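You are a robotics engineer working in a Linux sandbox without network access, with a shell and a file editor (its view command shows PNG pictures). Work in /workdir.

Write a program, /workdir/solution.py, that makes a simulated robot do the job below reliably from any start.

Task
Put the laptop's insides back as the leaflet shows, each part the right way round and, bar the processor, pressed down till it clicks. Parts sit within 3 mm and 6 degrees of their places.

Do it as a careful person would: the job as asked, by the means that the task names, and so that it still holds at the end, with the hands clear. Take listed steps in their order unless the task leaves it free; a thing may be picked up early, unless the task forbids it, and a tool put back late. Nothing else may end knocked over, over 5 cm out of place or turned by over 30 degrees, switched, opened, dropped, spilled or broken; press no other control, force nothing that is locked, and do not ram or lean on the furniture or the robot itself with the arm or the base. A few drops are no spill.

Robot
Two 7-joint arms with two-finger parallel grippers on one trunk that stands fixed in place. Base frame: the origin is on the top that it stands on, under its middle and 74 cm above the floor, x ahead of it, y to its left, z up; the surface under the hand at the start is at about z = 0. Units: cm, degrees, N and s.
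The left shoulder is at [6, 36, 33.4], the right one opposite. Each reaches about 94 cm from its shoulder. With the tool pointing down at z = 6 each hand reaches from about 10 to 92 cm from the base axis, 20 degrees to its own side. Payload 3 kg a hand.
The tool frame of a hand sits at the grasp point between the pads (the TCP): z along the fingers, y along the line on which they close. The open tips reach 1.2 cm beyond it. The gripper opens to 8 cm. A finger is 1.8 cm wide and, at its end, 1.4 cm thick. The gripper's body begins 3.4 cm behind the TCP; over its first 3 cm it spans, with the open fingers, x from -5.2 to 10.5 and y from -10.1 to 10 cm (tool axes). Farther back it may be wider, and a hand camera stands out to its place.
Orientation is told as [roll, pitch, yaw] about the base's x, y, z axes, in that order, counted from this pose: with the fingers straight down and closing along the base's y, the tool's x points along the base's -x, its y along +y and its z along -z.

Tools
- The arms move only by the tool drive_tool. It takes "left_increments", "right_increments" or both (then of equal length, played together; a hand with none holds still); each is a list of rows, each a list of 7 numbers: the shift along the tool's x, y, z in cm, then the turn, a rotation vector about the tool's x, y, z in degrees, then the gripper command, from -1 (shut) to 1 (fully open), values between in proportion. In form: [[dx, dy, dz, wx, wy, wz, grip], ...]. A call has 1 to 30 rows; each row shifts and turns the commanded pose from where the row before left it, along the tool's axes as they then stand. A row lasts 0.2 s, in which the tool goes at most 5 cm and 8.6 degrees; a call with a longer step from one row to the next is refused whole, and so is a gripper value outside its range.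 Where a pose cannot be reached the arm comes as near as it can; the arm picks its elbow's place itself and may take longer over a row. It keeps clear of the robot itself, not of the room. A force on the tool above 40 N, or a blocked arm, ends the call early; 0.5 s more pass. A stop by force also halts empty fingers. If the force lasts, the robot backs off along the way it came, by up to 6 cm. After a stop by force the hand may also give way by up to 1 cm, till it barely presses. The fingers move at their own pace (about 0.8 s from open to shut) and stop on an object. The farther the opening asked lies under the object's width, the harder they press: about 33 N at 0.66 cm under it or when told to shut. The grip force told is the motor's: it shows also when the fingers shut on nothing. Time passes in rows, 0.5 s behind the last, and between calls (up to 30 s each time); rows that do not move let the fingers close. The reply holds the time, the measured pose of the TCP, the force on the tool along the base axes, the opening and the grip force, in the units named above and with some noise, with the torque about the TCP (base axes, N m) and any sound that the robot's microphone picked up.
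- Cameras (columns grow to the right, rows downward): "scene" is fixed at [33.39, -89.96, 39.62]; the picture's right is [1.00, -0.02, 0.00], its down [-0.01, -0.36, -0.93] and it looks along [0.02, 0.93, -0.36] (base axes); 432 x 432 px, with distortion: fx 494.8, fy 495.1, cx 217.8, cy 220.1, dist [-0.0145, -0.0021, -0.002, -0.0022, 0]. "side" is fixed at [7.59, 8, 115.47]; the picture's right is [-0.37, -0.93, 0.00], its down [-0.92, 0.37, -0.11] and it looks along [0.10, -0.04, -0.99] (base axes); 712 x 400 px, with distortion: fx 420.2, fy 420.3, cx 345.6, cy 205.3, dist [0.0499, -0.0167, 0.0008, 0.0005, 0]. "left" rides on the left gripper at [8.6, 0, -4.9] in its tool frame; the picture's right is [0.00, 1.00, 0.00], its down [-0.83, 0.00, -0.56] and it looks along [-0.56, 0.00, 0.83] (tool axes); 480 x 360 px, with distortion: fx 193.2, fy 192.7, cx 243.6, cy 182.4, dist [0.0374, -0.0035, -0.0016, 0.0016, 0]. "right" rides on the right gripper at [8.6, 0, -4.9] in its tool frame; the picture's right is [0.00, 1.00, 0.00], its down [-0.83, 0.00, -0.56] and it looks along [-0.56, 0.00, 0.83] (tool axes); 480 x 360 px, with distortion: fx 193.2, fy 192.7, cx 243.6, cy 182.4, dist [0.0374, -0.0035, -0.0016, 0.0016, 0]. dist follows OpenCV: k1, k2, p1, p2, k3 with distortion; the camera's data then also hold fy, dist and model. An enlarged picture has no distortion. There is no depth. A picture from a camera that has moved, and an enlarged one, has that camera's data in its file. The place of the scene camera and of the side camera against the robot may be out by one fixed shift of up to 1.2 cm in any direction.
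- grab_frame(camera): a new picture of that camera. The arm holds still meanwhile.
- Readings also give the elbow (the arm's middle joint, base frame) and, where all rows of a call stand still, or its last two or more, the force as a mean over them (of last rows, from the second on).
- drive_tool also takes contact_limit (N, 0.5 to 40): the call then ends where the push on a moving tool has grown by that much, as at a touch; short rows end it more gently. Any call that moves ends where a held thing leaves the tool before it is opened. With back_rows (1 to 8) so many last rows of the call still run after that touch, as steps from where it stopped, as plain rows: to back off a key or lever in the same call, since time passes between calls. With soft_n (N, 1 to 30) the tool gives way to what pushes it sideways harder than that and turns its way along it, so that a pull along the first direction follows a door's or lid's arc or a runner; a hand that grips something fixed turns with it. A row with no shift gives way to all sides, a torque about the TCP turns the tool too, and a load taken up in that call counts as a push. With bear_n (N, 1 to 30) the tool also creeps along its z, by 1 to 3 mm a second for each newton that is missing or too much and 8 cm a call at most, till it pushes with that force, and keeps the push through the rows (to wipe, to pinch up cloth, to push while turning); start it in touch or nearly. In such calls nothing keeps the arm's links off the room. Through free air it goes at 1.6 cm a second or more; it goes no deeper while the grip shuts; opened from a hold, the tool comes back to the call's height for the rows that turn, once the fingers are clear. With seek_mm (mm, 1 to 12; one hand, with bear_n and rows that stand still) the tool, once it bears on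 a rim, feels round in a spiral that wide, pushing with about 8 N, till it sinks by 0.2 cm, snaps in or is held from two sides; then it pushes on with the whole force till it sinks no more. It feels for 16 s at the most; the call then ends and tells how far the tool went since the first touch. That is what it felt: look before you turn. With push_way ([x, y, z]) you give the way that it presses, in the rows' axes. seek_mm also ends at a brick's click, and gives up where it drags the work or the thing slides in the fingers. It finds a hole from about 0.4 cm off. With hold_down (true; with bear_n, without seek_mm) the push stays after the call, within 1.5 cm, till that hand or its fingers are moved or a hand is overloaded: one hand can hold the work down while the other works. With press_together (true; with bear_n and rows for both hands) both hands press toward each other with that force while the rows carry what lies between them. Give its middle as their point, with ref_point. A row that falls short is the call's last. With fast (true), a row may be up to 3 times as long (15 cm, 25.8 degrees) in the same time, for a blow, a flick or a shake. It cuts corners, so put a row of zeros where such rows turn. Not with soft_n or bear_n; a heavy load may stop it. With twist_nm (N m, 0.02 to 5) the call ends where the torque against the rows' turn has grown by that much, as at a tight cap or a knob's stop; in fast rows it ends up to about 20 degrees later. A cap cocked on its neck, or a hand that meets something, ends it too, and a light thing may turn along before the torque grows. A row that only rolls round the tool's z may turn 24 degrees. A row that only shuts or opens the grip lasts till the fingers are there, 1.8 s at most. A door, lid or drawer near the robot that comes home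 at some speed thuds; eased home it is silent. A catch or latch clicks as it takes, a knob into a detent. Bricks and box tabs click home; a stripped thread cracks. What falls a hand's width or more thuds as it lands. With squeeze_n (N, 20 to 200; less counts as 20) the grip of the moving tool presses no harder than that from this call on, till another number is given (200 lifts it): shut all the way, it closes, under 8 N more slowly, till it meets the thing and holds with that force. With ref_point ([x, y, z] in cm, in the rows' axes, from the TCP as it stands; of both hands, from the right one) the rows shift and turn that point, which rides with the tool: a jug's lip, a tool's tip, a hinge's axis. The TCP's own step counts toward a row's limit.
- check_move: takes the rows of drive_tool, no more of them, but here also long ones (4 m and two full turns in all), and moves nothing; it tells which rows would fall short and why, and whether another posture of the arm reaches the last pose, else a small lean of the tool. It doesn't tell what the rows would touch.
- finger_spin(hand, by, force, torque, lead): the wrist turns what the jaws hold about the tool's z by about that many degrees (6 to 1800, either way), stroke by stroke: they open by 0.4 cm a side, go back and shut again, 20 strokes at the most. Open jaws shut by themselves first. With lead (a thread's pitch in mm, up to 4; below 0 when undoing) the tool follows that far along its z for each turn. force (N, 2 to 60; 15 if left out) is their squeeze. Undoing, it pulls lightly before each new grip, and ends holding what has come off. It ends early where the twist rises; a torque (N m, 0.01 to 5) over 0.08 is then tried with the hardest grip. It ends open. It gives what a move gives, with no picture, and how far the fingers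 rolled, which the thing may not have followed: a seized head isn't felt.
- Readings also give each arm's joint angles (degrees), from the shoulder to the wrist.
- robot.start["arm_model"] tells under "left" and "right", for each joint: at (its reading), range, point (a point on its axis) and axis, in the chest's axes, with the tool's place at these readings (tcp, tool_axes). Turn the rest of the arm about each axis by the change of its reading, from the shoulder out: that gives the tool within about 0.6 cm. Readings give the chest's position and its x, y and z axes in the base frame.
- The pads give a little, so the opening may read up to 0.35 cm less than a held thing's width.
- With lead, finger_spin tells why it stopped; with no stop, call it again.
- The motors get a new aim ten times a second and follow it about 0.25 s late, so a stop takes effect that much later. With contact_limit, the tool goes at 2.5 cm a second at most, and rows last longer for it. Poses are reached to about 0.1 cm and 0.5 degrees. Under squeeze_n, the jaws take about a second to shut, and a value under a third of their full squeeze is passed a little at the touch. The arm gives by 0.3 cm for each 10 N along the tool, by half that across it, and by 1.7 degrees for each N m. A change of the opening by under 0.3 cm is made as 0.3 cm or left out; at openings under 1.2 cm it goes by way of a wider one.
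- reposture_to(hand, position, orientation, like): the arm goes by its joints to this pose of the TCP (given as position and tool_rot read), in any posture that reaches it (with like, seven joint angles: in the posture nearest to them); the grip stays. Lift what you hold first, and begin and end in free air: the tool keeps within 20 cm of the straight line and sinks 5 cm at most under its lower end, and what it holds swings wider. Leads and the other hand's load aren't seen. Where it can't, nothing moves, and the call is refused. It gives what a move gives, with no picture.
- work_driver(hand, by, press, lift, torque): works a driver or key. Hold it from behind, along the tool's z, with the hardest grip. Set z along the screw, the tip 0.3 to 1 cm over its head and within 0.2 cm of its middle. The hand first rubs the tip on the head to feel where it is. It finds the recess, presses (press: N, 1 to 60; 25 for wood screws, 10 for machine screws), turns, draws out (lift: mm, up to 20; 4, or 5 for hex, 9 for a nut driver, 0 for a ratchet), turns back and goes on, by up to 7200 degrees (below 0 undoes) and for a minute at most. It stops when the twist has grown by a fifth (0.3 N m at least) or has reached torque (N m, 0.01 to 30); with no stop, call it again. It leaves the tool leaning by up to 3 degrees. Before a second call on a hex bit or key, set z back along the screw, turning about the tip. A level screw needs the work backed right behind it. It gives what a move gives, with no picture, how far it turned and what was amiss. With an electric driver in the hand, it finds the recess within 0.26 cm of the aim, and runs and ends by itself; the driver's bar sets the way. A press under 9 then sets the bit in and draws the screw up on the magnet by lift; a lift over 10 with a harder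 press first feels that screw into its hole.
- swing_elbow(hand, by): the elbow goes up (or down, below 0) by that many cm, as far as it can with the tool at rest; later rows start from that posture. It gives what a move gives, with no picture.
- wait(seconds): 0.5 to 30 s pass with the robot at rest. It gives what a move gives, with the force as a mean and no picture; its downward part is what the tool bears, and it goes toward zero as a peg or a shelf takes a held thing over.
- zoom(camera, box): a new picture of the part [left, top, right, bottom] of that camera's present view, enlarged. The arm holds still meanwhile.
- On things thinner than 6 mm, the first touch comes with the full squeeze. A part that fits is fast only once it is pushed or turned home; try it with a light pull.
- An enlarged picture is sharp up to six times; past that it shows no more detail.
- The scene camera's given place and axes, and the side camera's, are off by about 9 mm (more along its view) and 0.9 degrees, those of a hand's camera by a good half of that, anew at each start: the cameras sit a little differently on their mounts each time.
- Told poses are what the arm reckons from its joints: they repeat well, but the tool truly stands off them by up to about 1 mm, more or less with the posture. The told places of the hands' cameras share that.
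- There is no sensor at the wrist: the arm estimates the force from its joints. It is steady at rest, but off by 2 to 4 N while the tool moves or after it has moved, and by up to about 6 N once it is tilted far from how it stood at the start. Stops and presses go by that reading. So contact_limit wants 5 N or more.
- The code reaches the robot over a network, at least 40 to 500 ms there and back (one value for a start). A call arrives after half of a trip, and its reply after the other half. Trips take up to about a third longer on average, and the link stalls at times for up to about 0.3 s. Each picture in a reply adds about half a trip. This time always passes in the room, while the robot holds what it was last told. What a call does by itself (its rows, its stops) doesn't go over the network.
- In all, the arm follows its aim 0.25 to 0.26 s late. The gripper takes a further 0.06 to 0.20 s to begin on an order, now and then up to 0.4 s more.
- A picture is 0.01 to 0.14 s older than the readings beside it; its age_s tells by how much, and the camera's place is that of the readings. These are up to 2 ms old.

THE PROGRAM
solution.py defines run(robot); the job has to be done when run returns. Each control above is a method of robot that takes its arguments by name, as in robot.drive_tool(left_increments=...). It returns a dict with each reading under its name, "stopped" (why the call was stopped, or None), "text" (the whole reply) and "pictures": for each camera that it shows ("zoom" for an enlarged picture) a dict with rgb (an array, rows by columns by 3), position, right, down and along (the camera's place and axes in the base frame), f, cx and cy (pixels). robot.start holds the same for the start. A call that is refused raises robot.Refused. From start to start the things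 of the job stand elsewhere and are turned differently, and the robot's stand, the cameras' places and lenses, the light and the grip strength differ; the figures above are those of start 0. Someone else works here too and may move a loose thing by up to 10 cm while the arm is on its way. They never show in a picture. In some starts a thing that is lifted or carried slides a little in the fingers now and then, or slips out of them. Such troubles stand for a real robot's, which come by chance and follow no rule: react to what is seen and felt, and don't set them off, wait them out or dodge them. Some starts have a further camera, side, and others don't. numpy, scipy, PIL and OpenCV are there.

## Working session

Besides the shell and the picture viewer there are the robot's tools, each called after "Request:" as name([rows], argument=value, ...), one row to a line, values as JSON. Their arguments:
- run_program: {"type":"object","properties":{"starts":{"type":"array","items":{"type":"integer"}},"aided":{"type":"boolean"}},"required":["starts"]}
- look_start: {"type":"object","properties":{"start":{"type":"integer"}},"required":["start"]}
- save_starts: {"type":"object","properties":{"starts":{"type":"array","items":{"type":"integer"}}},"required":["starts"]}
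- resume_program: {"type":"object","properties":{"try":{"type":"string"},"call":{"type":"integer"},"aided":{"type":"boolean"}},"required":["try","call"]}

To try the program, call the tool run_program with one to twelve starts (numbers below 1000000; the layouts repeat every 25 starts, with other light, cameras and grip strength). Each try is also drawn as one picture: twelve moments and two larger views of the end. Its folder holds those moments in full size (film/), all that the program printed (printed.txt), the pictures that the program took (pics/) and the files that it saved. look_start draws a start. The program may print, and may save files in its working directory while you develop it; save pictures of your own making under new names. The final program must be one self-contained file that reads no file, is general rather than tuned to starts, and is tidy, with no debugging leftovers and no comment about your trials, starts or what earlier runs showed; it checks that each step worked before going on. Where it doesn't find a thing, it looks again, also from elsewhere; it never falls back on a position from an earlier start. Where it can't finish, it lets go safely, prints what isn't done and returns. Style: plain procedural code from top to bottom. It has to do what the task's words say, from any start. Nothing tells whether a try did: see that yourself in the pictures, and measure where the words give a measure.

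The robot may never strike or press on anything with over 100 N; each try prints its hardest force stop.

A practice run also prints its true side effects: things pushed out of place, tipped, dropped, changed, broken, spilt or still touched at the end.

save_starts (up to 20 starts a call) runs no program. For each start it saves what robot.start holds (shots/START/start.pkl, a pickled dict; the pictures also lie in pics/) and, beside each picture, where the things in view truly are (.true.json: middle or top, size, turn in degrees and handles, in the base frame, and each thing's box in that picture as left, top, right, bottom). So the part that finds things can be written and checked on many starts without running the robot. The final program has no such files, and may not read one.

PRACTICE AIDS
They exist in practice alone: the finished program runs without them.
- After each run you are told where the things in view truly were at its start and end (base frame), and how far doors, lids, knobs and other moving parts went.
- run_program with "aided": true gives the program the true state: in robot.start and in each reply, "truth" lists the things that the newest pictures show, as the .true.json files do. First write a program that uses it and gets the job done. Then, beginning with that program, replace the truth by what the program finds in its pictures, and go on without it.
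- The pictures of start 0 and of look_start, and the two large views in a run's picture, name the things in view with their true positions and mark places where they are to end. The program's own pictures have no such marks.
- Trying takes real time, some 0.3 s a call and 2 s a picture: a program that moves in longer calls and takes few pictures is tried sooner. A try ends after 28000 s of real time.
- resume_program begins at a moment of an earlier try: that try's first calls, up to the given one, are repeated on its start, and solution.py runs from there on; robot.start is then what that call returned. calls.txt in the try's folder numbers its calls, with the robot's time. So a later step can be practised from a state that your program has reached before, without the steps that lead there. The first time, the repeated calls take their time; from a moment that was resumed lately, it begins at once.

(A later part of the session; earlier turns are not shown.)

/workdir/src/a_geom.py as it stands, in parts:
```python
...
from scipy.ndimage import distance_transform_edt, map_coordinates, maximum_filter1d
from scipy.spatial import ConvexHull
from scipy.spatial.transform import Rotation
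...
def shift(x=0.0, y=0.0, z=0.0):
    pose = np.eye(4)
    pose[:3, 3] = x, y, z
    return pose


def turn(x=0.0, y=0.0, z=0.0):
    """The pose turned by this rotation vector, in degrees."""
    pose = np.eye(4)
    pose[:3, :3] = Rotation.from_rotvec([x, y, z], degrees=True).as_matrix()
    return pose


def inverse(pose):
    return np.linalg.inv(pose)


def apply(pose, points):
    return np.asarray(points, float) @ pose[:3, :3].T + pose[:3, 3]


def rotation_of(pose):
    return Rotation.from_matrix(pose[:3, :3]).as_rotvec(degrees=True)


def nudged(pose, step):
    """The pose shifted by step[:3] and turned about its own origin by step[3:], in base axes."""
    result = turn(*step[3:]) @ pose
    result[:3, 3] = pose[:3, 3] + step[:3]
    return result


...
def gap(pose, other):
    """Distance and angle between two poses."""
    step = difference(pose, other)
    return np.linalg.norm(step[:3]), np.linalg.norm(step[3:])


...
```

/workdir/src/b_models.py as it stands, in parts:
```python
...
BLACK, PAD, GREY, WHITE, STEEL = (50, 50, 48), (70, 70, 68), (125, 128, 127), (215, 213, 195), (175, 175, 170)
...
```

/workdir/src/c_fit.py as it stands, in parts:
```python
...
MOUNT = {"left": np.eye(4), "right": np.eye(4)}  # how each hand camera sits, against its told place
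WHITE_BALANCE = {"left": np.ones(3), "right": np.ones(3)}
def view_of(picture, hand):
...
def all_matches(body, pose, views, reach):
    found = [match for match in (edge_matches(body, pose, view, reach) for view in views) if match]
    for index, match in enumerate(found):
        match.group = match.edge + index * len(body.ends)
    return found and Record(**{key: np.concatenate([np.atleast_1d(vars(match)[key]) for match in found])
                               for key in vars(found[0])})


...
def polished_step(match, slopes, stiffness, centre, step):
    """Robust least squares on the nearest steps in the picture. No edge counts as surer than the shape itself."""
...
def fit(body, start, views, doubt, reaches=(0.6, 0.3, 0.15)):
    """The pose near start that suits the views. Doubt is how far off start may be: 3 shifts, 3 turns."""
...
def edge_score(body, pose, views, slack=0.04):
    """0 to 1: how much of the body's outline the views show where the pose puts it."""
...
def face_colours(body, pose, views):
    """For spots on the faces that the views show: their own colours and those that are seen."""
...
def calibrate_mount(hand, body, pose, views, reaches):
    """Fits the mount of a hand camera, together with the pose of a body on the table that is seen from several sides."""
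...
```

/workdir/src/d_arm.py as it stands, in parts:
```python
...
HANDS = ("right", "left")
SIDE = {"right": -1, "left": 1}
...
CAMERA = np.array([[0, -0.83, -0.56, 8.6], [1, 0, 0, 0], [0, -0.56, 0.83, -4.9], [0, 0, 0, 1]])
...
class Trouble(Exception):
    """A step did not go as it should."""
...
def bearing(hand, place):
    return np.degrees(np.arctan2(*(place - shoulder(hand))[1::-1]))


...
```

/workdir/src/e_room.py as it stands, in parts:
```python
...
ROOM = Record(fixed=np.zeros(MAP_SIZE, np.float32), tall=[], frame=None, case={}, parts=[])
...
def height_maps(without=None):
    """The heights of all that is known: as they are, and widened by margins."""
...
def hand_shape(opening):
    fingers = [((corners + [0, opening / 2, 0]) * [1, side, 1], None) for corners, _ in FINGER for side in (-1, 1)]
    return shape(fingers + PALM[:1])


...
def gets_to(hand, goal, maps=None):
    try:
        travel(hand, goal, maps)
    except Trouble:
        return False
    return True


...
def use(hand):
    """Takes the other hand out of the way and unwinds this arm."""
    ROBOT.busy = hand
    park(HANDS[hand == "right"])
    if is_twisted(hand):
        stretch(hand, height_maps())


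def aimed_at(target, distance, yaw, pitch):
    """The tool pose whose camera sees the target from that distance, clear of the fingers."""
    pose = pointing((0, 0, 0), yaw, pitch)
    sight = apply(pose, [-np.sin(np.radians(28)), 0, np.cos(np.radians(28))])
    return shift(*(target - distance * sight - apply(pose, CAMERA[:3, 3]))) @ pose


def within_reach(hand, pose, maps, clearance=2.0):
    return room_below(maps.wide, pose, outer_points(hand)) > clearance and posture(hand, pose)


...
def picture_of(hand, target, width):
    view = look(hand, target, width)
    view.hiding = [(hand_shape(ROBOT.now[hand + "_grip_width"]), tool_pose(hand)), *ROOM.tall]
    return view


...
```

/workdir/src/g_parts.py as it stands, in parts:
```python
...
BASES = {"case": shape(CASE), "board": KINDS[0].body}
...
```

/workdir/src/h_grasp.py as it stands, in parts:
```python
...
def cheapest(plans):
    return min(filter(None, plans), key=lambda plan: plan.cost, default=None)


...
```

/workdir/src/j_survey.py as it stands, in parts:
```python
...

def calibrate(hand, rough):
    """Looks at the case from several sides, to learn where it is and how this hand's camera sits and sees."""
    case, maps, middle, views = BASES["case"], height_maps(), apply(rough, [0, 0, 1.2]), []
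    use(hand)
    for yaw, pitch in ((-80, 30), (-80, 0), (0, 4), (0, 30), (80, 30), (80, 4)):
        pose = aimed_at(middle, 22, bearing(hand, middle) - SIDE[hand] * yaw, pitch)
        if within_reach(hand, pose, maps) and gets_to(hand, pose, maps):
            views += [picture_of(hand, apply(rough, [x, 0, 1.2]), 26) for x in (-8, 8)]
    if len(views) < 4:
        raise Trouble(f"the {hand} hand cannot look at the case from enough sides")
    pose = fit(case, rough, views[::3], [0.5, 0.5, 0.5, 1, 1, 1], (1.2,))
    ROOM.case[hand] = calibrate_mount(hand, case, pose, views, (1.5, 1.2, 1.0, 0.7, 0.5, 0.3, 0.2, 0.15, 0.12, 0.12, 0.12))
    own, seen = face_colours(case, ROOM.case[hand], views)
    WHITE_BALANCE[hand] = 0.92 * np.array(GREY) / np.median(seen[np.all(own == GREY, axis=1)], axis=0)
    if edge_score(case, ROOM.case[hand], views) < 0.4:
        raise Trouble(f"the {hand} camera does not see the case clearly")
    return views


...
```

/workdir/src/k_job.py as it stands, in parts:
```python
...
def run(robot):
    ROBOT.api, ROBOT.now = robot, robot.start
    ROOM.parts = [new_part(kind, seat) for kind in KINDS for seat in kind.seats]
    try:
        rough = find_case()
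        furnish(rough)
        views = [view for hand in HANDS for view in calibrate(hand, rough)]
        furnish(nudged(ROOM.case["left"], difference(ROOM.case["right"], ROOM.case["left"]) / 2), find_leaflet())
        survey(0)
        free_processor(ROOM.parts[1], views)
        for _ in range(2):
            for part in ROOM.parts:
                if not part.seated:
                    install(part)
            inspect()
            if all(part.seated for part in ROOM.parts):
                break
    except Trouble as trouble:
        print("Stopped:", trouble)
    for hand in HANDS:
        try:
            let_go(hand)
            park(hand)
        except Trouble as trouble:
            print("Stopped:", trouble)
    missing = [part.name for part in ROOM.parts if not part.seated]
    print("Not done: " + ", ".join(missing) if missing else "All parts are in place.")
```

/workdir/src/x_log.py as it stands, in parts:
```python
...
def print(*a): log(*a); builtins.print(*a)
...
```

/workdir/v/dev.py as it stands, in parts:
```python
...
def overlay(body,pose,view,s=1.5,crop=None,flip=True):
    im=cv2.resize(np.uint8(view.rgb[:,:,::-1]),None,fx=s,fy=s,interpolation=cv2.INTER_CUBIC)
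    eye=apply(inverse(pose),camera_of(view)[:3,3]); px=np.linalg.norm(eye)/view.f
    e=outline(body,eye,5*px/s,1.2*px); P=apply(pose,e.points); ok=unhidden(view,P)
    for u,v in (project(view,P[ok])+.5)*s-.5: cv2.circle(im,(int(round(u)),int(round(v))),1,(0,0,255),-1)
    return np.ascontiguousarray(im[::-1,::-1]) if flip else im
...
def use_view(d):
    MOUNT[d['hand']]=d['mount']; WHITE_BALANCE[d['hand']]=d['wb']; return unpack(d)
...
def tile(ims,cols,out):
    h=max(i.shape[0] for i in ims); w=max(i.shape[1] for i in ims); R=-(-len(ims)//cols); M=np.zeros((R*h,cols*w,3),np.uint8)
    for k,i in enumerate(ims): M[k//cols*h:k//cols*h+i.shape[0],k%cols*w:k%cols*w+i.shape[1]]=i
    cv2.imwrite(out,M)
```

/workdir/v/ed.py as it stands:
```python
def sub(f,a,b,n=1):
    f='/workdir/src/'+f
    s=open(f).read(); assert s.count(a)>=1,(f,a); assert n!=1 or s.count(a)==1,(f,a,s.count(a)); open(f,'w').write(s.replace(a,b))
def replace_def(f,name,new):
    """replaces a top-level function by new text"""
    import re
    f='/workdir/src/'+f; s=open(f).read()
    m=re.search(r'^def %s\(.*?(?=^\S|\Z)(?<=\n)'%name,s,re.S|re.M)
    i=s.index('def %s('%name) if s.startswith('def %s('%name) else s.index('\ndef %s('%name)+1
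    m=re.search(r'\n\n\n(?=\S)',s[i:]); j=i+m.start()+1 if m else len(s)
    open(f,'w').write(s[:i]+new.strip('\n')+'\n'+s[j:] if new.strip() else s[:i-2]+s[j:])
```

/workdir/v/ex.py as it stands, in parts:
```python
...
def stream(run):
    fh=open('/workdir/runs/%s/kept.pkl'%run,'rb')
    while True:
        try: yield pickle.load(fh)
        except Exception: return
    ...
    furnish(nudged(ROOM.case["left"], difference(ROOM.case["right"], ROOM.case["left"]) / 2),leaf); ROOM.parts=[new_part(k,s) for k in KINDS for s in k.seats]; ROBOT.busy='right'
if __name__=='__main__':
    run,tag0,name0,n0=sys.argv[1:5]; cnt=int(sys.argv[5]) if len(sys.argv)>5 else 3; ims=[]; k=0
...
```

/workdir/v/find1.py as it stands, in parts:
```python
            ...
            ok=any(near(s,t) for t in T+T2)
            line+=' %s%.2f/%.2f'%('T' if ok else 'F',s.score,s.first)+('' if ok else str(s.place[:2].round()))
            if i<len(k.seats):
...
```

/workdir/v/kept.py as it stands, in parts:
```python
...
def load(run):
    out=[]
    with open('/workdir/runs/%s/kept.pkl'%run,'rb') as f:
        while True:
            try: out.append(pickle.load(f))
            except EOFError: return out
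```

```bash
cd /workdir; grep -v "^      [a-z]" runs/032_start116/log.txt | grep -v "^     \[" | grep -v "touch" | cut -c1-150 | head -70
```

```text
calib [29 24s] right [ 36.39 -15.97   0.  ] yaw -90 tilt 0 [1.14 1.21 1.27]
calib [55 53s] left [ 36.43 -16.07  -0.  ] yaw -90 tilt 0 [1.07 1.12 1.16]
leaflet [63 68s] [ 4.16 18.36] yaw 90 0.45248348493083546
   recognise [119 121s] 18 views cpu 34 
  sunken [119 121s] 24 [14.61  4.98] yaw 168
  sunken [130 163s] 3 [14.61  5.13] yaw 78
  stroke [130 163s] right step [-0.  -1.3] tip [17.15  6.13  1.24] yaw 90 pitch 8 cost 4.2
   stroked [155 234s] [-0.   -1.05]
  sunken [164 241s] 3 [14.51  4.73] yaw 72
  stroke [164 241s] right step [-0.  -0.8] tip [17.15  5.53  1.24] yaw 90 pitch 8 cost 4.6
   stroked [184 292s] [-0.   -0.65]
  sunken [193 300s] 3 [14.41  4.49] yaw 69
  stroke [193 300s] right step [ 0.25 -0.43] tip [13.8   3.4   1.69] yaw 0 pitch 38 cost 3.2
   stroked [213 347s] [ 0.23 -0.41]
  sunken [222 353s] 3 [14.44  4.43] yaw 72
  stroke [222 353s] right step [ 0.25 -0.43] tip [13.84  3.34  1.69] yaw 0 pitch 38 cost 3.2
   stroked [242 404s] [ 0.21 -0.37]
  sunken [251 409s] 3 [14.45  4.41] yaw 72
  stroke [251 409s] right step [ 0.17 -0.3 ] tip [14.05  3.32  1.69] yaw 0 pitch 38 cost 3.0
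   stroked [270 450s] [ 0.15 -0.26]
  sunken [279 455s] 3 [14.45  4.35] yaw 72
  stroke [279 455s] right step [ 0.17 -0.3 ] tip [14.05  3.36  1.69] yaw 0 pitch 38 cost 2.8
   stroked [297 495s] [ 0.19 -0.33]
  sunken [306 500s] 3 [14.49  4.32] yaw 72
  stroke [306 500s] right step [ 0.35 -0.35] tip [13.69  3.33  1.69] yaw 0 pitch 38 cost 3.1
   stroked [324 540s] [ 0.27 -0.27]
  sunken [333 545s] 3 [14.46  4.3 ] yaw 72
  stroke [333 545s] right step [ 0.35 -0.35] tip [13.86  3.31  1.69] yaw 0 pitch 38 cost 3.0
   stroked [353 595s] [ 0.28 -0.28]
  sunken [362 600s] 3 [14.54  4.17] yaw 75
  stroke [362 600s] right step [ 0.69 -0.4 ] tip [13.44  3.38  1.69] yaw 0 pitch 38 cost 3.1
   stroked [398 729s] [ 0.54 -0.31]
  sunken [407 735s] 3 [14.64  4.16] yaw 75
  stroke [407 735s] right step [ 0.43 -0.25] tip [17.18  4.96  1.24] yaw 90 pitch 8 cost 4.4
     STOPPED [417 751s] drive_tool stopped in row 3 (right hand): the force on the tool passed its limit at 40 N (the readings are from after the stop
   stroked [418 753s] [ 0.3  -0.17]
  sunken [427 760s] 3 [14.68  4.19] yaw 75
  stroke [427 760s] right step [ 0.69 -0.4 ] tip [17.13  4.98  1.24] yaw 90 pitch 8 cost 3.8
     STOPPED [439 786s] drive_tool stopped in row 3 (right hand): the force on the tool passed its limit at 40 N (the readings are from after the stop
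   stroked [440 787s] [ 0.66 -0.38]
  sunken [449 794s] 3 [14.75  4.2 ] yaw 72
  stroke [449 794s] right step [ 0.69 -0.4 ] tip [17.19  4.9   1.24] yaw 90 pitch 8 cost 3.6
     STOPPED [460 814s] wait stopped (right hand): the force on the tool passed its limit at 40 N (the readings are from after the stop); the commande
   stroked [474 861s] [ 0.56 -0.33]
  sunken [483 868s] 3 [14.81  4.18] yaw 69
  stroke [483 868s] right step [ 0.69 -0.4 ] tip [17.15  4.67  1.24] yaw 90 pitch 8 cost 2.9
   stroked [510 949s] [ 0.6  -0.35]
  sunken [519 957s] 3 [14.77  3.88] yaw 66
  stroke [519 957s] right step [ 0.8 -0. ] tip [17.11  4.28  1.24] yaw 90 pitch 8 cost 2.1
   stroked [535 1002s] [ 1.15 -0.  ]
  sunken [544 1010s] 3 [14.77  3.93] yaw 66
  stroke [544 1010s] right step [ 0.8 -0. ] tip [17.11  4.33  1.24] yaw 90 pitch 8 cost 2.1
   stroked [572 1112s] [ 1.22 -0.  ]
  sunken [581 1120s] 3 [14.79  3.93] yaw 66
  stroke [581 1120s] right step [ 0.8 -0. ] tip [17.14  4.33  1.24] yaw 90 pitch 8 cost 2.1
   stroked [599 1176s] [ 1.22 -0.  ]
  sunken [608 1184s] 3 [14.81  3.93] yaw 69
  stroke [608 1184s] right step [ 0.5 -0. ] tip [17.15  4.23  1.24] yaw 90 pitch 8 cost 2.1
   stroked [626 1225s] [ 0.48 -0.  ]
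  sunken [635 1232s] 3 [14.79  3.93] yaw 69
  stroke [635 1232s] right step [ 0.8 -0. ] tip [17.13  4.43  1.24] yaw 90 pitch 8 cost 2.2
     STOPPED [653 1287s] drive_tool stopped in row 3 (right hand): the force on the tool passed its limit at 40 N (the readings are from after the sto
   stroked [655 1290s] [ 0.65 -0.  ]
  sunken [664 1297s] 3 [14.79  3.93] yaw 69
  stroke [664 1297s] right step [ 0.8 -0. ] tip [17.13  4.43  1.24] yaw 90 pitch 8 cost 2.2
   stroked [682 1352s] [ 1.16 -0.  ]
  sunken [691 1359s] 3 [14.8   3.93] yaw 69
  stroke [691 1359s] right step [ 0.8 -0. ] tip [17.14  4.43  1.24] yaw 90 pitch 8 cost 2.2
   stroked [711 1420s] [ 1.34 -0.  ]
  sunken [720 1427s] 3 [14.84  3.93] yaw 69
```

```bash
cd /workdir; grep -v "^      [a-z]" runs/032_start116/log.txt | grep -v "touch " | awk '/stroke \[(130|193|483|519|544)/{p=5} p>0{print; p--}' | cut -c1-420; grep -c stroked runs/032_start116/log.txt;  grep sunken runs/032_start116/log.txt | tail -5; python3 v/ex.py 032_start116 sunken processor 540 2
```

```text
  stroke [130 163s] right step [-0.  -1.3] tip [17.15  6.13  1.24] yaw 90 pitch 8 cost 4.2
   touched [134 171s] [ 0.02 -0.08  0.03] [0.2, 0.1, 0.0]
     [17.06  6.15  2.47][ 1 -3 13] [17.06  6.15  2.45][ 3 -3 23] [17.06  6.15  2.45][-1  0 25] [17.06  6.13  2.45][-2 12 23] [17.07  6.1   2.45][ 0 19 24] [17.06  6.02  2.45][ 2 19 24] [17.07  5.74  2.46][ 0 19 24] [17.03  5.36  2.44][ 0 18 24] [17.04  5.14  2.46][ 0 20 26] [17.02  4.91  2.44][-2 18 24] [17.    4.85  2.41][ 1  5 30] [16.99  4.85  2.43][ 1  3 21] [16.99  4.86  2.45][-3  2  9] [16.99  4.86  2.45][-1  1
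   stroked [155 234s] [-0.   -1.05]
  sunken [164 241s] 3 [14.51  4.73] yaw 72
  stroke [193 300s] right step [ 0.25 -0.43] tip [13.8   3.4   1.69] yaw 0 pitch 38 cost 3.2
   touched [197 308s] [0.05 0.03 0.06] [1.7, 0.3, 0.7]
     [13.78  4.21  2.7 ][ 0 -2 15] [13.78  4.21  2.7 ][-2 -5 29] [13.78  4.2   2.7 ][ 1  0 24] [13.78  4.19  2.7 ][-4 10 20] [13.79  4.18  2.7 ][-11  12  26] [13.88  3.96  2.69][-9 16 25] [13.94  3.83  2.7 ][-9 16 25] [14.03  3.69  2.72][-12  16  26] [14.03  3.7   2.72][-5  8 29] [14.02  3.71  2.72][ 2  5 23] [14.03  3.71  2.72][-2  6  9] [14.03  3.72  2.72][-1  2  4]
   stroked [213 347s] [ 0.23 -0.41]
  sunken [222 353s] 3 [14.44  4.43] yaw 72
  stroke [483 868s] right step [ 0.69 -0.4 ] tip [17.15  4.67  1.24] yaw 90 pitch 8 cost 2.9
   touched [487 876s] [0.07 0.01 0.04] [1.0, 0.6, -0.3]
     [16.98  4.74  2.47][ 0 -2 12] [16.97  4.74  2.47][-1  1 24] [17.04  4.68  2.45][-18   8  24] [17.29  4.51  2.46][-17   9  24] [17.39  4.37  2.44][-18   8  24] [17.61  4.19  2.45][-16   8  23] [17.61  4.12  2.45][ 0  0 22] [17.59  4.13  2.49][1 0 6]
   stroked [510 949s] [ 0.6  -0.35]
  sunken [519 957s] 3 [14.77  3.88] yaw 66
  stroke [519 957s] right step [ 0.8 -0. ] tip [17.11  4.28  1.24] yaw 90 pitch 8 cost 2.1
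   touched [523 965s] [ 0.01 -0.01  0.07] [3.3, -0.3, 2.2]
     [16.96  4.29  2.5 ][ 2  0 15] [16.95  4.31  2.47][ 1 -4 27] [16.95  4.31  2.47][ 0  0 26] [16.96  4.31  2.47][-10   2  25] [17.22  4.32  2.49][-16   1  23] [17.36  4.34  2.46][-19   1  27] [17.51  4.36  2.46][-18   2  26] [17.74  4.37  2.45][-16   2  26]
   stroked [535 1002s] [ 1.15 -0.  ]
  sunken [544 1010s] 3 [14.77  3.93] yaw 66
  stroke [544 1010s] right step [ 0.8 -0. ] tip [17.11  4.33  1.24] yaw 90 pitch 8 cost 2.1
   touched [548 1018s] [-0.02 -0.04  0.05] [1.7, 1.3, 1.1]
     [16.97  4.31  2.49][ 2 -3 14] [16.96  4.31  2.47][ 0 -3 25] [16.96  4.31  2.47][ 1  0 27] [16.94  4.29  2.47][-9  1 26] [17.02  4.32  2.46][-20   1  25] [17.06  4.32  2.46][-20   0  25] [17.19  4.31  2.46][-21  -1  26] [17.23  4.31  2.46][-20   1  25] [17.32  4.35  2.44][-20  -1  25] [17.37  4.36  2.43][-21   0  28] [17.5   4.34  2.44][-20   2  24] [17.61  4.33  2.44][-20   0  27] [17.7   4.34  2.42][-19   0  24
   stroked [572 1112s] [ 1.22 -0.  ]
  sunken [581 1120s] 3 [14.79  3.93] yaw 66
45
  sunken [1325 2752s] 3 [14.79  3.93] yaw 69
  sunken [1357 2820s] 3 [14.81  3.88] yaw 69
  sunken [1388 2882s] 3 [14.78  3.88] yaw 69
  sunken [1415 2945s] 3 [14.83  3.93] yaw 69
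  sunken [1442 2993s] 3 [14.78  3.88] yaw 69
```

View /tmp/a.png

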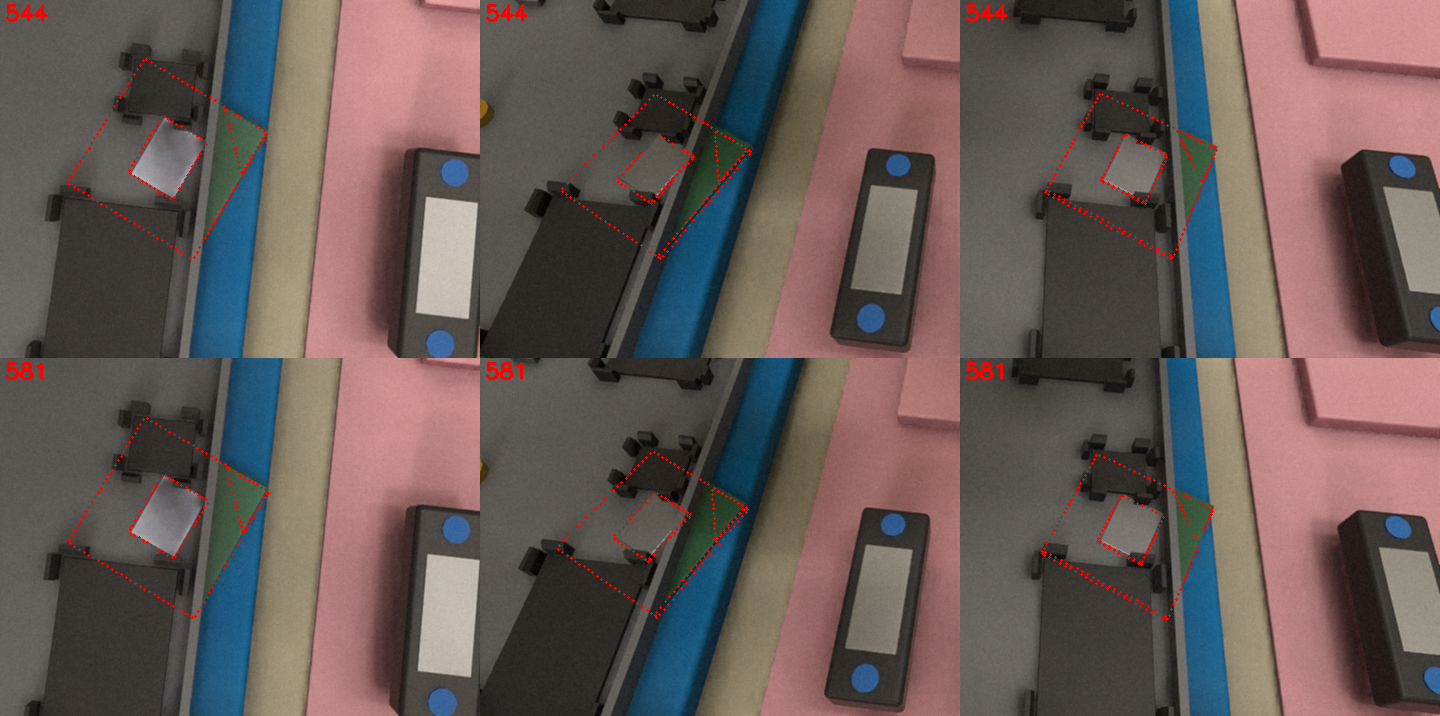

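```bash
cd /workdir; export OMP_NUM_THREADS=1 OPENBLAS_NUM_THREADS=1; ls runs/032_start122/pics | tr '\n' ' '; cat runs/032_start122/pics/$(ls runs/032_start122/pics | grep json | tail -1); cat > /tmp/c1.py <<'E'
exec(open('/workdir/v/ex.py').read().split("if __name__")[0])
run='032_start122'
fs=sorted(glob.glob('/workdir/runs/%s/pics/*zoom*.png'%run))[-12:]
vs=[]
for f in fs:
    j=json.load(open(f[:-4]+'.json')); j['rgb']=cv2.imread(f)[:,:,::-1]; v=view_of(j,'left'); v.hiding=[(hand_shape(8),v.told@inverse(np.block([[Rotation.from_matrix(CAMERA[:3,:3]).as_matrix(),CAMERA[:3,3:]],[np.array([[0,0,0,1]])]])))]; vs.append(v)
rough=next(stream(run))[3]; case=BASES['case']
pose = fit(case, rough, vs[::3], [0.5, 0.5, 0.5, 1, 1, 1], (1.2,))
p=calibrate_mount('left', case, pose, vs, (1.5, 1.2, 1.0, 0.7, 0.5, 0.3, 0.2, 0.15, 0.12, 0.12, 0.12))
print(p[:3,3],MOUNT['left'][:3,3],rotation_of(MOUNT['left']),edge_score(case,p,vs))
own, seen = face_colours(case, p, vs); WHITE_BALANCE['left']=0.92 * np.array(GREY) / np.median(seen[np.all(own == GREY, axis=1)], axis=0); print(WHITE_BALANCE,edge_score(case,p,vs))
tile([overlay(case,p,v,0.8) for v in vs],4,'/tmp/a.png')
E
python3 /tmp/c1.py
```

```text
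000_left.json 000_left.png 000_right.json 000_right.png 000_scene.json 000_scene.png 000_side.json 000_side.png 006_zoom.json 006_zoom.png 009_zoom.json 009_zoom.png 010_zoom.json 010_zoom.png 013_zoom.json 013_zoom.png 015_zoom.json 015_zoom.png 018_zoom.json 018_zoom.png 019_zoom.json 019_zoom.png 022_zoom.json 022_zoom.png 023_zoom.json 023_zoom.png 027_zoom.json 027_zoom.png 028_zoom.json 028_zoom.png 031_zoom.json 031_zoom.png 032_zoom.json 032_zoom.png 039_zoom.json 039_zoom.png 040_zoom.json 040_zoom.png 043_zoom.json 043_zoom.png 044_zoom.json 044_zoom.png 047_zoom.json 047_zoom.png 048_zoom.json 048_zoom.png 052_zoom.json 052_zoom.png 053_zoom.json 053_zoom.png 057_zoom.json 057_zoom.png 058_zoom.json 058_zoom.png 061_zoom.json 061_zoom.png 062_zoom.json 062_zoom.png {"position": [43.34, -10.75, 21.52], "right": [0.6423, -0.7664, 0.0049], "down": [-0.6623, -0.5517, 0.5069], "along": [-0.3859, -0.3288, -0.862], "f": 446.2, "cx": 138.9, "cy": 145.6, "age_s": 0.03}[ 36.32 -15.97  -0.  ] [-0.08  0.12  1.87] [ 0.1  -0.38  0.42] 0.6211714159144225
{'left': array([1.05, 1.1 , 1.08]), 'right': array([1., 1., 1.])} 0.6286922010143938
```

View /tmp/a.png

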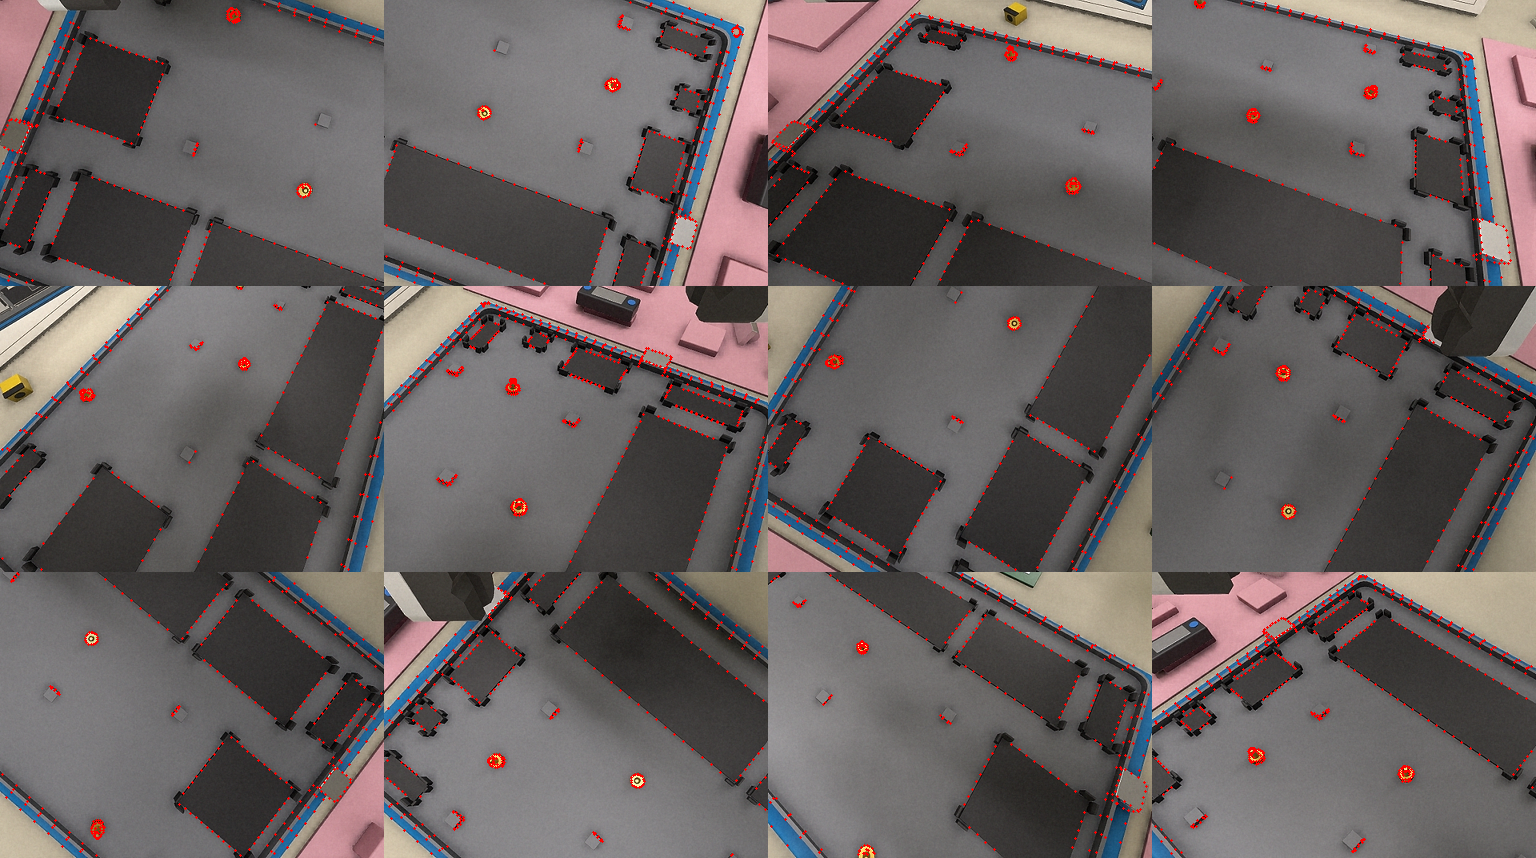

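```bash
cd /workdir; export OMP_NUM_THREADS=1 OPENBLAS_NUM_THREADS=1; cat > /tmp/e2.py <<'E'
import sys; sys.path.insert(0,'v')
from ed import *
replace_def('c_fit.py','calibrate_mount','''def calibrate_mount(hand, body, rough, views, offset):
    """Fits the mount of a hand camera, from that far along its view, together with the pose of a body on the table."""
    MOUNT[hand] = shift(z=offset)
    pose = fit(body, rough, views[::3], [0.8, 0.8, 0.5, 1, 1, 1], (2.0, 1.2))
    stiffness = np.diag(1 / np.square([1, 1, 0.005, 2, 2, 2, 1, 1, 1, 2, 2, 2]))
    for reach in (1.5, 1.5, 1.2, 1.0, 0.7, 0.5, 0.3, 0.2, 0.15, 0.12, 0.12, 0.12):
        match = all_matches(body, pose, views, reach)
        centre = np.r_[0, 0, -pose[2, 3], np.zeros(9)]
        step = polished_step(match, np.c_[match.by_pose, match.by_mount], stiffness, centre, np.zeros(12))
        pose = nudged(pose, step[:6])
        MOUNT[hand] = MOUNT[hand] @ shift(*step[6:9]) @ turn(*step[9:])
    return Record(pose=pose, mount=MOUNT[hand], cost=-edge_score(body, pose, views))
''')
sub('j_survey.py','''    pose = fit(case, rough, views[::3], [0.5, 0.5, 0.5, 1, 1, 1], (1.2,))
    ROOM.case[hand] = calibrate_mount(hand, case, pose, views, (1.5, 1.2, 1.0, 0.7, 0.5, 0.3, 0.2, 0.15, 0.12, 0.12, 0.12))
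''','''    best = cheapest([calibrate_mount(hand, case, rough, views, offset) for offset in (0, 1.5, -1.5)])
    ROOM.case[hand], MOUNT[hand] = best.pose, best.mount
''')
sub('k_job.py','''        views = [view for hand in HANDS for view in calibrate(hand, rough)]
''','''        views = calibrate("right", rough)
        views += calibrate("left", ROOM.case["right"])
''')
E
python3 /tmp/e2.py; cat > /tmp/c2.py <<'E'
exec(open('/workdir/v/ex.py').read().split("if __name__")[0])
rng=np.random.default_rng(int(sys.argv[1])); case=BASES['case']
for run in sorted(glob.glob('/workdir/runs/03[12]_*'))[int(sys.argv[1])::2]:
    run=run.split('/')[-1]
    for tag,name,n,pose,views in stream(run):
        if tag!='case': break
        vs=[use_view(d) for d in views]; M=MOUNT[name].copy(); WHITE_BALANCE[name]=np.ones(3)
        out='%s %s %s %s %.2f |'%(run,name,M[:3,3],rotation_of(M),edge_score(case,pose,vs))
        E=shift(*rng.normal(0,[0.5,0.5,1.3]))@turn(*rng.normal(0,0.7,3))
        for v in vs: v.told=v.told@M@inverse(E)
        rough=nudged(pose,rng.normal(0,[0.7,0.7,1,1,1,1])) if name=='right' else pose
        t=time.time(); R=[calibrate_mount(name,case,rough,vs,o) for o in (0,1.5,-1.5)]
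        print(out,E[:3,3],['%.2f/%.2f'%(-r.cost,gap(r.pose,pose)[0]) for r in R],'%.0fs'%(time.time()-t),flush=True)
E
python3 /tmp/c2.py 0 > /tmp/o0 & python3 /tmp/c2.py 1 > /tmp/o1; wait; cat /tmp/o0 /tmp/o1 | sed -E 's/ +/ /g; s/03._start//'
```

```text
10 right [-0.21 -0.05 0.04] [0.12 0.05 0.03] 0.61 | [ 0.06 -0.07 0.83] ['0.61/0.00', '0.61/0.00', '0.09/1.77'] 8s
10 left [ 0.31 0.71 -1.36] [ 0.12 -0.14 -0.17] 0.62 | [-1.16 -0.11 -1.62] ['0.13/0.71', '0.11/0.28', '0.33/0.70'] 8s
13 right [-0.14 -0.18 -1.03] [-0.05 0.31 -0.09] 0.59 | [ 0.21 0.52 -0.17] ['0.59/0.00', '0.59/0.00', '0.59/0.00'] 8s
13 left [ 0.4 0.08 -0.87] [0.32 0.34 0.49] 0.64 | [-0.5 -0.1 -0.21] ['0.64/0.00', '0.64/0.00', '0.64/0.00'] 8s
17 right [-0.41 -0.28 -0.15] [-0.21 0.11 -0.45] 0.57 | [-0.33 -0.06 1.02] ['0.57/0.00', '0.57/0.00', '0.28/0.09'] 8s
17 left [-0.14 0.31 0.26] [-0.18 -0.5 0.15] 0.58 | [0.9 0.66 0.46] ['0.33/0.26', '0.58/0.00', '0.11/0.19'] 9s
2 right [-0.02 -0.57 0.23] [0.11 0.1 0.1 ] 0.58 | [-0.64 0.2 0.56] ['0.58/0.00', '0.58/0.00', '0.30/0.46'] 9s
2 left [ 0.18 -0.19 -0.77] [-0.23 0.58 0.26] 0.63 | [0.79 0.66 0.82] ['0.22/0.77', '0.31/0.28', '0.08/0.18'] 9s
23 right [ 0.45 0.5 -0.7 ] [ 0.1 -0.48 0.1 ] 0.57 | [ 0.5 -0.31 2.37] ['0.13/0.38', '0.57/0.00', '0.09/1.93'] 10s
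4 right [ 0.27 0.17 -0.03] [-0.24 0.14 -0.32] 0.62 | [-0.64 0.32 0.76] ['0.28/0.57', '0.62/0.00', '0.08/0.97'] 10s
4 left [ 0.14 -0.51 0.69] [ 0.1 -0. -0.13] 0.61 | [ 0.08 -0.29 -1.74] ['0.61/0.00', '0.12/0.54', '0.61/0.00'] 10s
102 right [-0.3 -0.16 -0.52] [-0.06 -0.63 0.13] 0.56 | [-0.08 -0.54 1.13] ['0.56/0.00', '0.56/0.00', '0.09/1.35'] 11s
102 left [ 0.04 -0.6 0.12] [0.26 0.07 0.02] 0.64 | [ 0.35 -0.38 1.85] ['0.64/0.00', '0.64/0.00', '0.08/0.67'] 11s
110 right [-0.53 -0.07 0.11] [0.38 0.22 0.85] 0.55 | [0.39 0.42 0.1 ] ['0.23/0.58', '0.55/0.00', '0.11/1.08'] 10s
110 left [0.08 0.24 0.5 ] [-0.58 -0.03 -0.42] 0.58 | [ 0.18 0.66 -0.02] ['0.58/0.00', '0.58/0.00', '0.58/0.00'] 10s
116 right [-0.46 -0.23 0.12] [ 0.25 -0. 0.01] 0.56 | [-1.18 0.61 0.44] ['0.14/0.40', '0.25/0.85', '0.09/0.45'] 10s
116 left [ 0.61 -0.08 0.64] [ 0.21 -0.03 0.12] 0.55 | [-0.14 0.04 -1.1 ] ['0.55/0.00', '0.55/0.00', '0.55/0.00'] 9s
118 right [-0.19 -0.26 -0.59] [ 0.54 -0.22 0.57] 0.61 | [ 0.15 -0.05 -1.54] ['0.10/0.65', '0.07/0.41', '0.61/0.00'] 9s
118 left [ 0.09 0.59 -0.66] [-0.15 0.17 -0.79] 0.60 | [0.82 0.46 1.39] ['0.60/0.00', '0.25/0.47', '0.11/0.57'] 9s
123 right [-0.02 -0.34 0.64] [-0.32 -0.22 -1.19] 0.62 | [ 0.31 -0.08 -1.92] ['0.15/0.47', '0.10/0.84', '0.62/0.00'] 9s
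123 left [0.04 0.02 0.18] [ 0.23 0.23 -0.06] 0.66 | [-0.24 0.69 0.46] ['0.66/0.00', '0.66/0.00', '0.66/0.00'] 9s
12 right [-0.32 -0.2 0.53] [-0.14 -0.05 -0.06] 0.60 | [0.17 0.41 0.43] ['0.26/0.14', '0.13/0.55', '0.60/0.00'] 8s
12 left [-0.34 0.41 -1.09] [-0.38 0.2 0.12] 0.66 | [-0.37 -0.08 -0.63] ['0.66/0.00', '0.66/0.00', '0.66/0.00'] 8s
16 right [-0.08 0.36 0.39] [-0.03 -0.87 0.22] 0.56 | [-0.39 -0.13 0.01] ['0.15/2.04', '0.55/0.00', '0.55/0.00'] 8s
16 left [-0.05 0.55 -0.18] [-0.13 -0.28 0.04] 0.61 | [ 1.06 -0.56 -0.49] ['0.13/0.90', '0.09/0.24', '0.20/0.46'] 8s
18 right [ 0.38 -0.25 0.46] [-0.13 0.06 -0.18] 0.61 | [-0.26 -0.82 0.22] ['0.21/0.66', '0.21/0.13', '0.10/0.80'] 8s
18 left [-0.11 -0.38 -0.18] [ 0.37 0.29 -0.53] 0.47 | [0.3 0.45 0.42] ['0.47/0.00', '0.47/0.00', '0.47/0.00'] 9s
22 right [ 0.21 -0.07 0.21] [ 0.57 -0.31 0.32] 0.65 | [ 0.44 -0.54 1.19] ['0.65/0.00', '0.65/0.00', '0.11/0.78'] 9s
22 left [ 0.66 -0.05 -0.66] [ 0.53 -0.18 0.35] 0.66 | [ 0.12 0.38 -2.14] ['0.66/0.00', '0.10/1.09', '0.66/0.00'] 9s
24 right [ 0.32 -0.18 -0.44] [-0.23 -0.21 0.07] 0.60 | [-0.41 0.38 0.33] ['0.60/0.00', '0.60/0.00', '0.60/0.00'] 10s
24 left [0.02 0.09 1.05] [ 0.03 -0.42 0.15] 0.65 | [ 0.44 0.34 -0.83] ['0.65/0.00', '0.65/0.00', '0.65/0.00'] 10s
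6 right [-0.14 0.1 -0.76] [0.44 0.34 0.27] 0.61 | [ 0.44 0.13 -0.12] ['0.61/0.00', '0.61/0.00', '0.29/0.10'] 11s
6 left [ 0.37 -0.14 -0.1 ] [ 0.58 0.23 -0.42] 0.64 | [-0.06 0.33 1.58] ['0.64/0.00', '0.64/0.00', '0.09/0.33'] 11s
104 right [ 0.07 -0.05 0.19] [-0.05 -0.36 0.13] 0.65 | [ 0.88 -0.06 -0.9 ] ['0.56/0.01', '0.65/0.00', '0.65/0.00'] 11s
104 left [ 0.23 -0.26 -0.06] [-0.3 0.28 -0.61] 0.64 | [ 0.76 -0.76 -3.21] ['0.11/0.27', '0.09/0.19', '0.11/0.23'] 10s
112 right [-0.18 -0.25 0.54] [-0.22 0.22 0.44] 0.57 | [-0.63 0.29 -1.09] ['0.57/0.00', '0.57/0.00', '0.25/0.56'] 10s
112 left [-0.26 -0.23 -0.48] [-0.14 0.2 -0.18] 0.59 | [ 0. -0.56 -1.42] ['0.13/1.01', '0.10/0.35', '0.59/0.00'] 10s
117 right [0.08 0.46 0.59] [ 0.4 -0.08 0.15] 0.60 | [ 0.26 -0.21 -0.3 ] ['0.60/0.00', '0.60/0.00', '0.60/0.00'] 9s
117 left [-0.16 0.06 1.04] [ 0.79 -0.27 0.29] 0.56 | [-0.59 0.08 -2.78] ['0.12/0.54', '0.10/0.80', '0.56/0.00'] 9s
122 right [ 0.38 -0.08 0.39] [ 0.12 0.28 -0.46] 0.56 | [-0.31 0.12 0.91] ['0.56/0.00', '0.56/0.00', '0.56/0.00'] 9s
124 right [ 0.03 0.37 -0.21] [-0.23 -0.64 0.27] 0.56 | [-0.84 0.41 -0.75] ['0.56/0.00', '0.56/0.00', '0.56/0.00'] 9s
124 left [ 0.35 0.02 -0.05] [-0.52 -0.17 -0.28] 0.49 | [-0.39 0.04 -2.02] ['0.49/0.00', '0.10/0.68', '0.49/0.00'] 9s
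```

```bash
cd /workdir; export OMP_NUM_THREADS=1 OPENBLAS_NUM_THREADS=1; cat > /tmp/e3.py <<'E'
import sys; sys.path.insert(0,'v')
from ed import *
replace_def('c_fit.py','calibrate_mount','''def calibrate_mount(hand, body, rough, pairs):
    """Fits the mount of a hand camera, together with the pose of a body on the table, to pairs of views from several sides."""
    MOUNT[hand], views, seen = np.eye(4), sum(pairs, []), []
    spots = np.array([(x, y, 0) for x in (-8, 8) for y in (-6, 6)])
    for pair in pairs:
        sight = pair[0].told[:3, 2]
        poses = [fit(body, shift(*depth * sight) @ rough, pair, [1, 1, 1, 1, 1, 1], (3, 1.5, 0.8, 0.4)) for depth in (0, 1.5, -1.5)]
        seen.append(apply(inverse(pair[0].told) @ max(poses, key=lambda pose: edge_score(body, pose, pair, 0.1)), spots))

    def misses(step):
        found = [apply(pair[0].told @ nudged(np.eye(4), step[6:]), points) for pair, points in zip(pairs, seen)]
        return np.r_[np.ravel(found - apply(nudged(shift(z=-rough[2, 3]) @ rough, step[:6]), spots)), 10 * step[2], 0.05 * step[6:]]

    step = least_squares(misses, np.zeros(12), loss="soft_l1", f_scale=0.05).x
    pose, MOUNT[hand] = nudged(shift(z=-rough[2, 3]) @ rough, step[:6]), nudged(np.eye(4), step[6:])
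    stiffness = np.diag(1 / np.square([1, 1, 0.005, 2, 2, 2, 1, 1, 1, 2, 2, 2]))
    for reach in (0.7, 0.5, 0.3, 0.2, 0.15, 0.12, 0.12, 0.12):
        match = all_matches(body, pose, views, reach)
        centre = np.r_[0, 0, -pose[2, 3], np.zeros(9)]
        step = polished_step(match, np.c_[match.by_pose, match.by_mount], stiffness, centre, np.zeros(12))
        pose = nudged(pose, step[:6])
        MOUNT[hand] = MOUNT[hand] @ shift(*step[6:9]) @ turn(*step[9:])
    return pose
''')
sub('a_geom.py','from scipy.spatial import ConvexHull','from scipy.optimize import least_squares\nfrom scipy.spatial import ConvexHull')
replace_def('j_survey.py','calibrate','''def calibrate(hand, rough):
    """Looks at the case from several sides, to learn where it is and how this hand's camera sits and sees."""
    case, maps, middle, pairs = BASES["case"], height_maps(), apply(rough, [0, 0, 1.2]), []
    for distance in (22, 26, 30):
        use(hand)
        for yaw, pitch in ((-80, 30), (-80, 0), (0, 4), (0, 30), (80, 30), (80, 4)):
            pose = aimed_at(middle, distance, bearing(hand, middle) - SIDE[hand] * yaw, pitch)
            if within_reach(hand, pose, maps) and gets_to(hand, pose, maps):
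                pairs.append([picture_of(hand, apply(rough, [x, 0, 1.2]), 26) for x in (-8, 8)])
        if len(pairs) > 3:
            ROOM.case[hand], views = calibrate_mount(hand, case, rough, pairs), sum(pairs, [])
            own, seen = face_colours(case, ROOM.case[hand], views)
            WHITE_BALANCE[hand] *= 0.92 * np.array(GREY) / np.median(seen[np.all(own == GREY, axis=1)], axis=0)
            if edge_score(case, ROOM.case[hand], views) > 0.42:
                return views
    raise Trouble(f"the {hand} camera does not see the case clearly")
''')
E
python3 /tmp/e3.py; python3 - <<'E'
s=open('/tmp/c2.py').read()
s=s.replace("R=[calibrate_mount(name,case,rough,vs,o) for o in (0,1.5,-1.5)]","P=calibrate_mount(name,case,rough,[vs[i:i+2] for i in range(0,len(vs),2)])")
s=s.replace("print(out,E[:3,3],['%.2f/%.2f'%(-r.cost,gap(r.pose,pose)[0]) for r in R],'%.0fs'%(time.time()-t),flush=True)","print('%s %.2f/%.2f'%(E[:3,3].round(1) if gap(P,pose)[0]>0.02 else '',edge_score(case,P,vs),gap(P,pose)[0]),'%.0fs'%(time.time()-t),end=';',flush=True)")
open('/tmp/c2.py','w').write(s)
E
python3 /tmp/c2.py 0 > /tmp/o0 & python3 /tmp/c2.py 1 > /tmp/o1; wait; cat /tmp/o0 /tmp/o1 | sed -E 's/ +/ /g; s/03._start//'
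```

```text
 0.61/0.00 5s; 0.62/0.00 4s; 0.59/0.00 5s; 0.64/0.00 5s; 0.57/0.00 5s; 0.58/0.00 5s; 0.58/0.00 5s; 0.63/0.00 5s; 0.57/0.00 5s; 0.62/0.00 5s; 0.61/0.00 5s; 0.56/0.00 5s; 0.64/0.00 5s; 0.55/0.00 5s; 0.58/0.00 5s; 0.56/0.00 5s; 0.55/0.00 5s; 0.61/0.00 5s; 0.60/0.00 5s; 0.62/0.00 5s; 0.66/0.00 5s; 0.60/0.00 4s; 0.66/0.00 4s; 0.55/0.00 4s; 0.61/0.00 5s; 0.61/0.00 5s; 0.47/0.00 4s; 0.65/0.00 4s; 0.66/0.00 4s; 0.60/0.00 5s; 0.65/0.00 5s; 0.61/0.00 5s; 0.64/0.00 5s; 0.65/0.00 5s; 0.64/0.00 5s; 0.57/0.00 5s; 0.59/0.00 5s; 0.60/0.00 5s; 0.56/0.00 5s; 0.56/0.00 5s; 0.56/0.00 5s; 0.49/0.00 5s;
```

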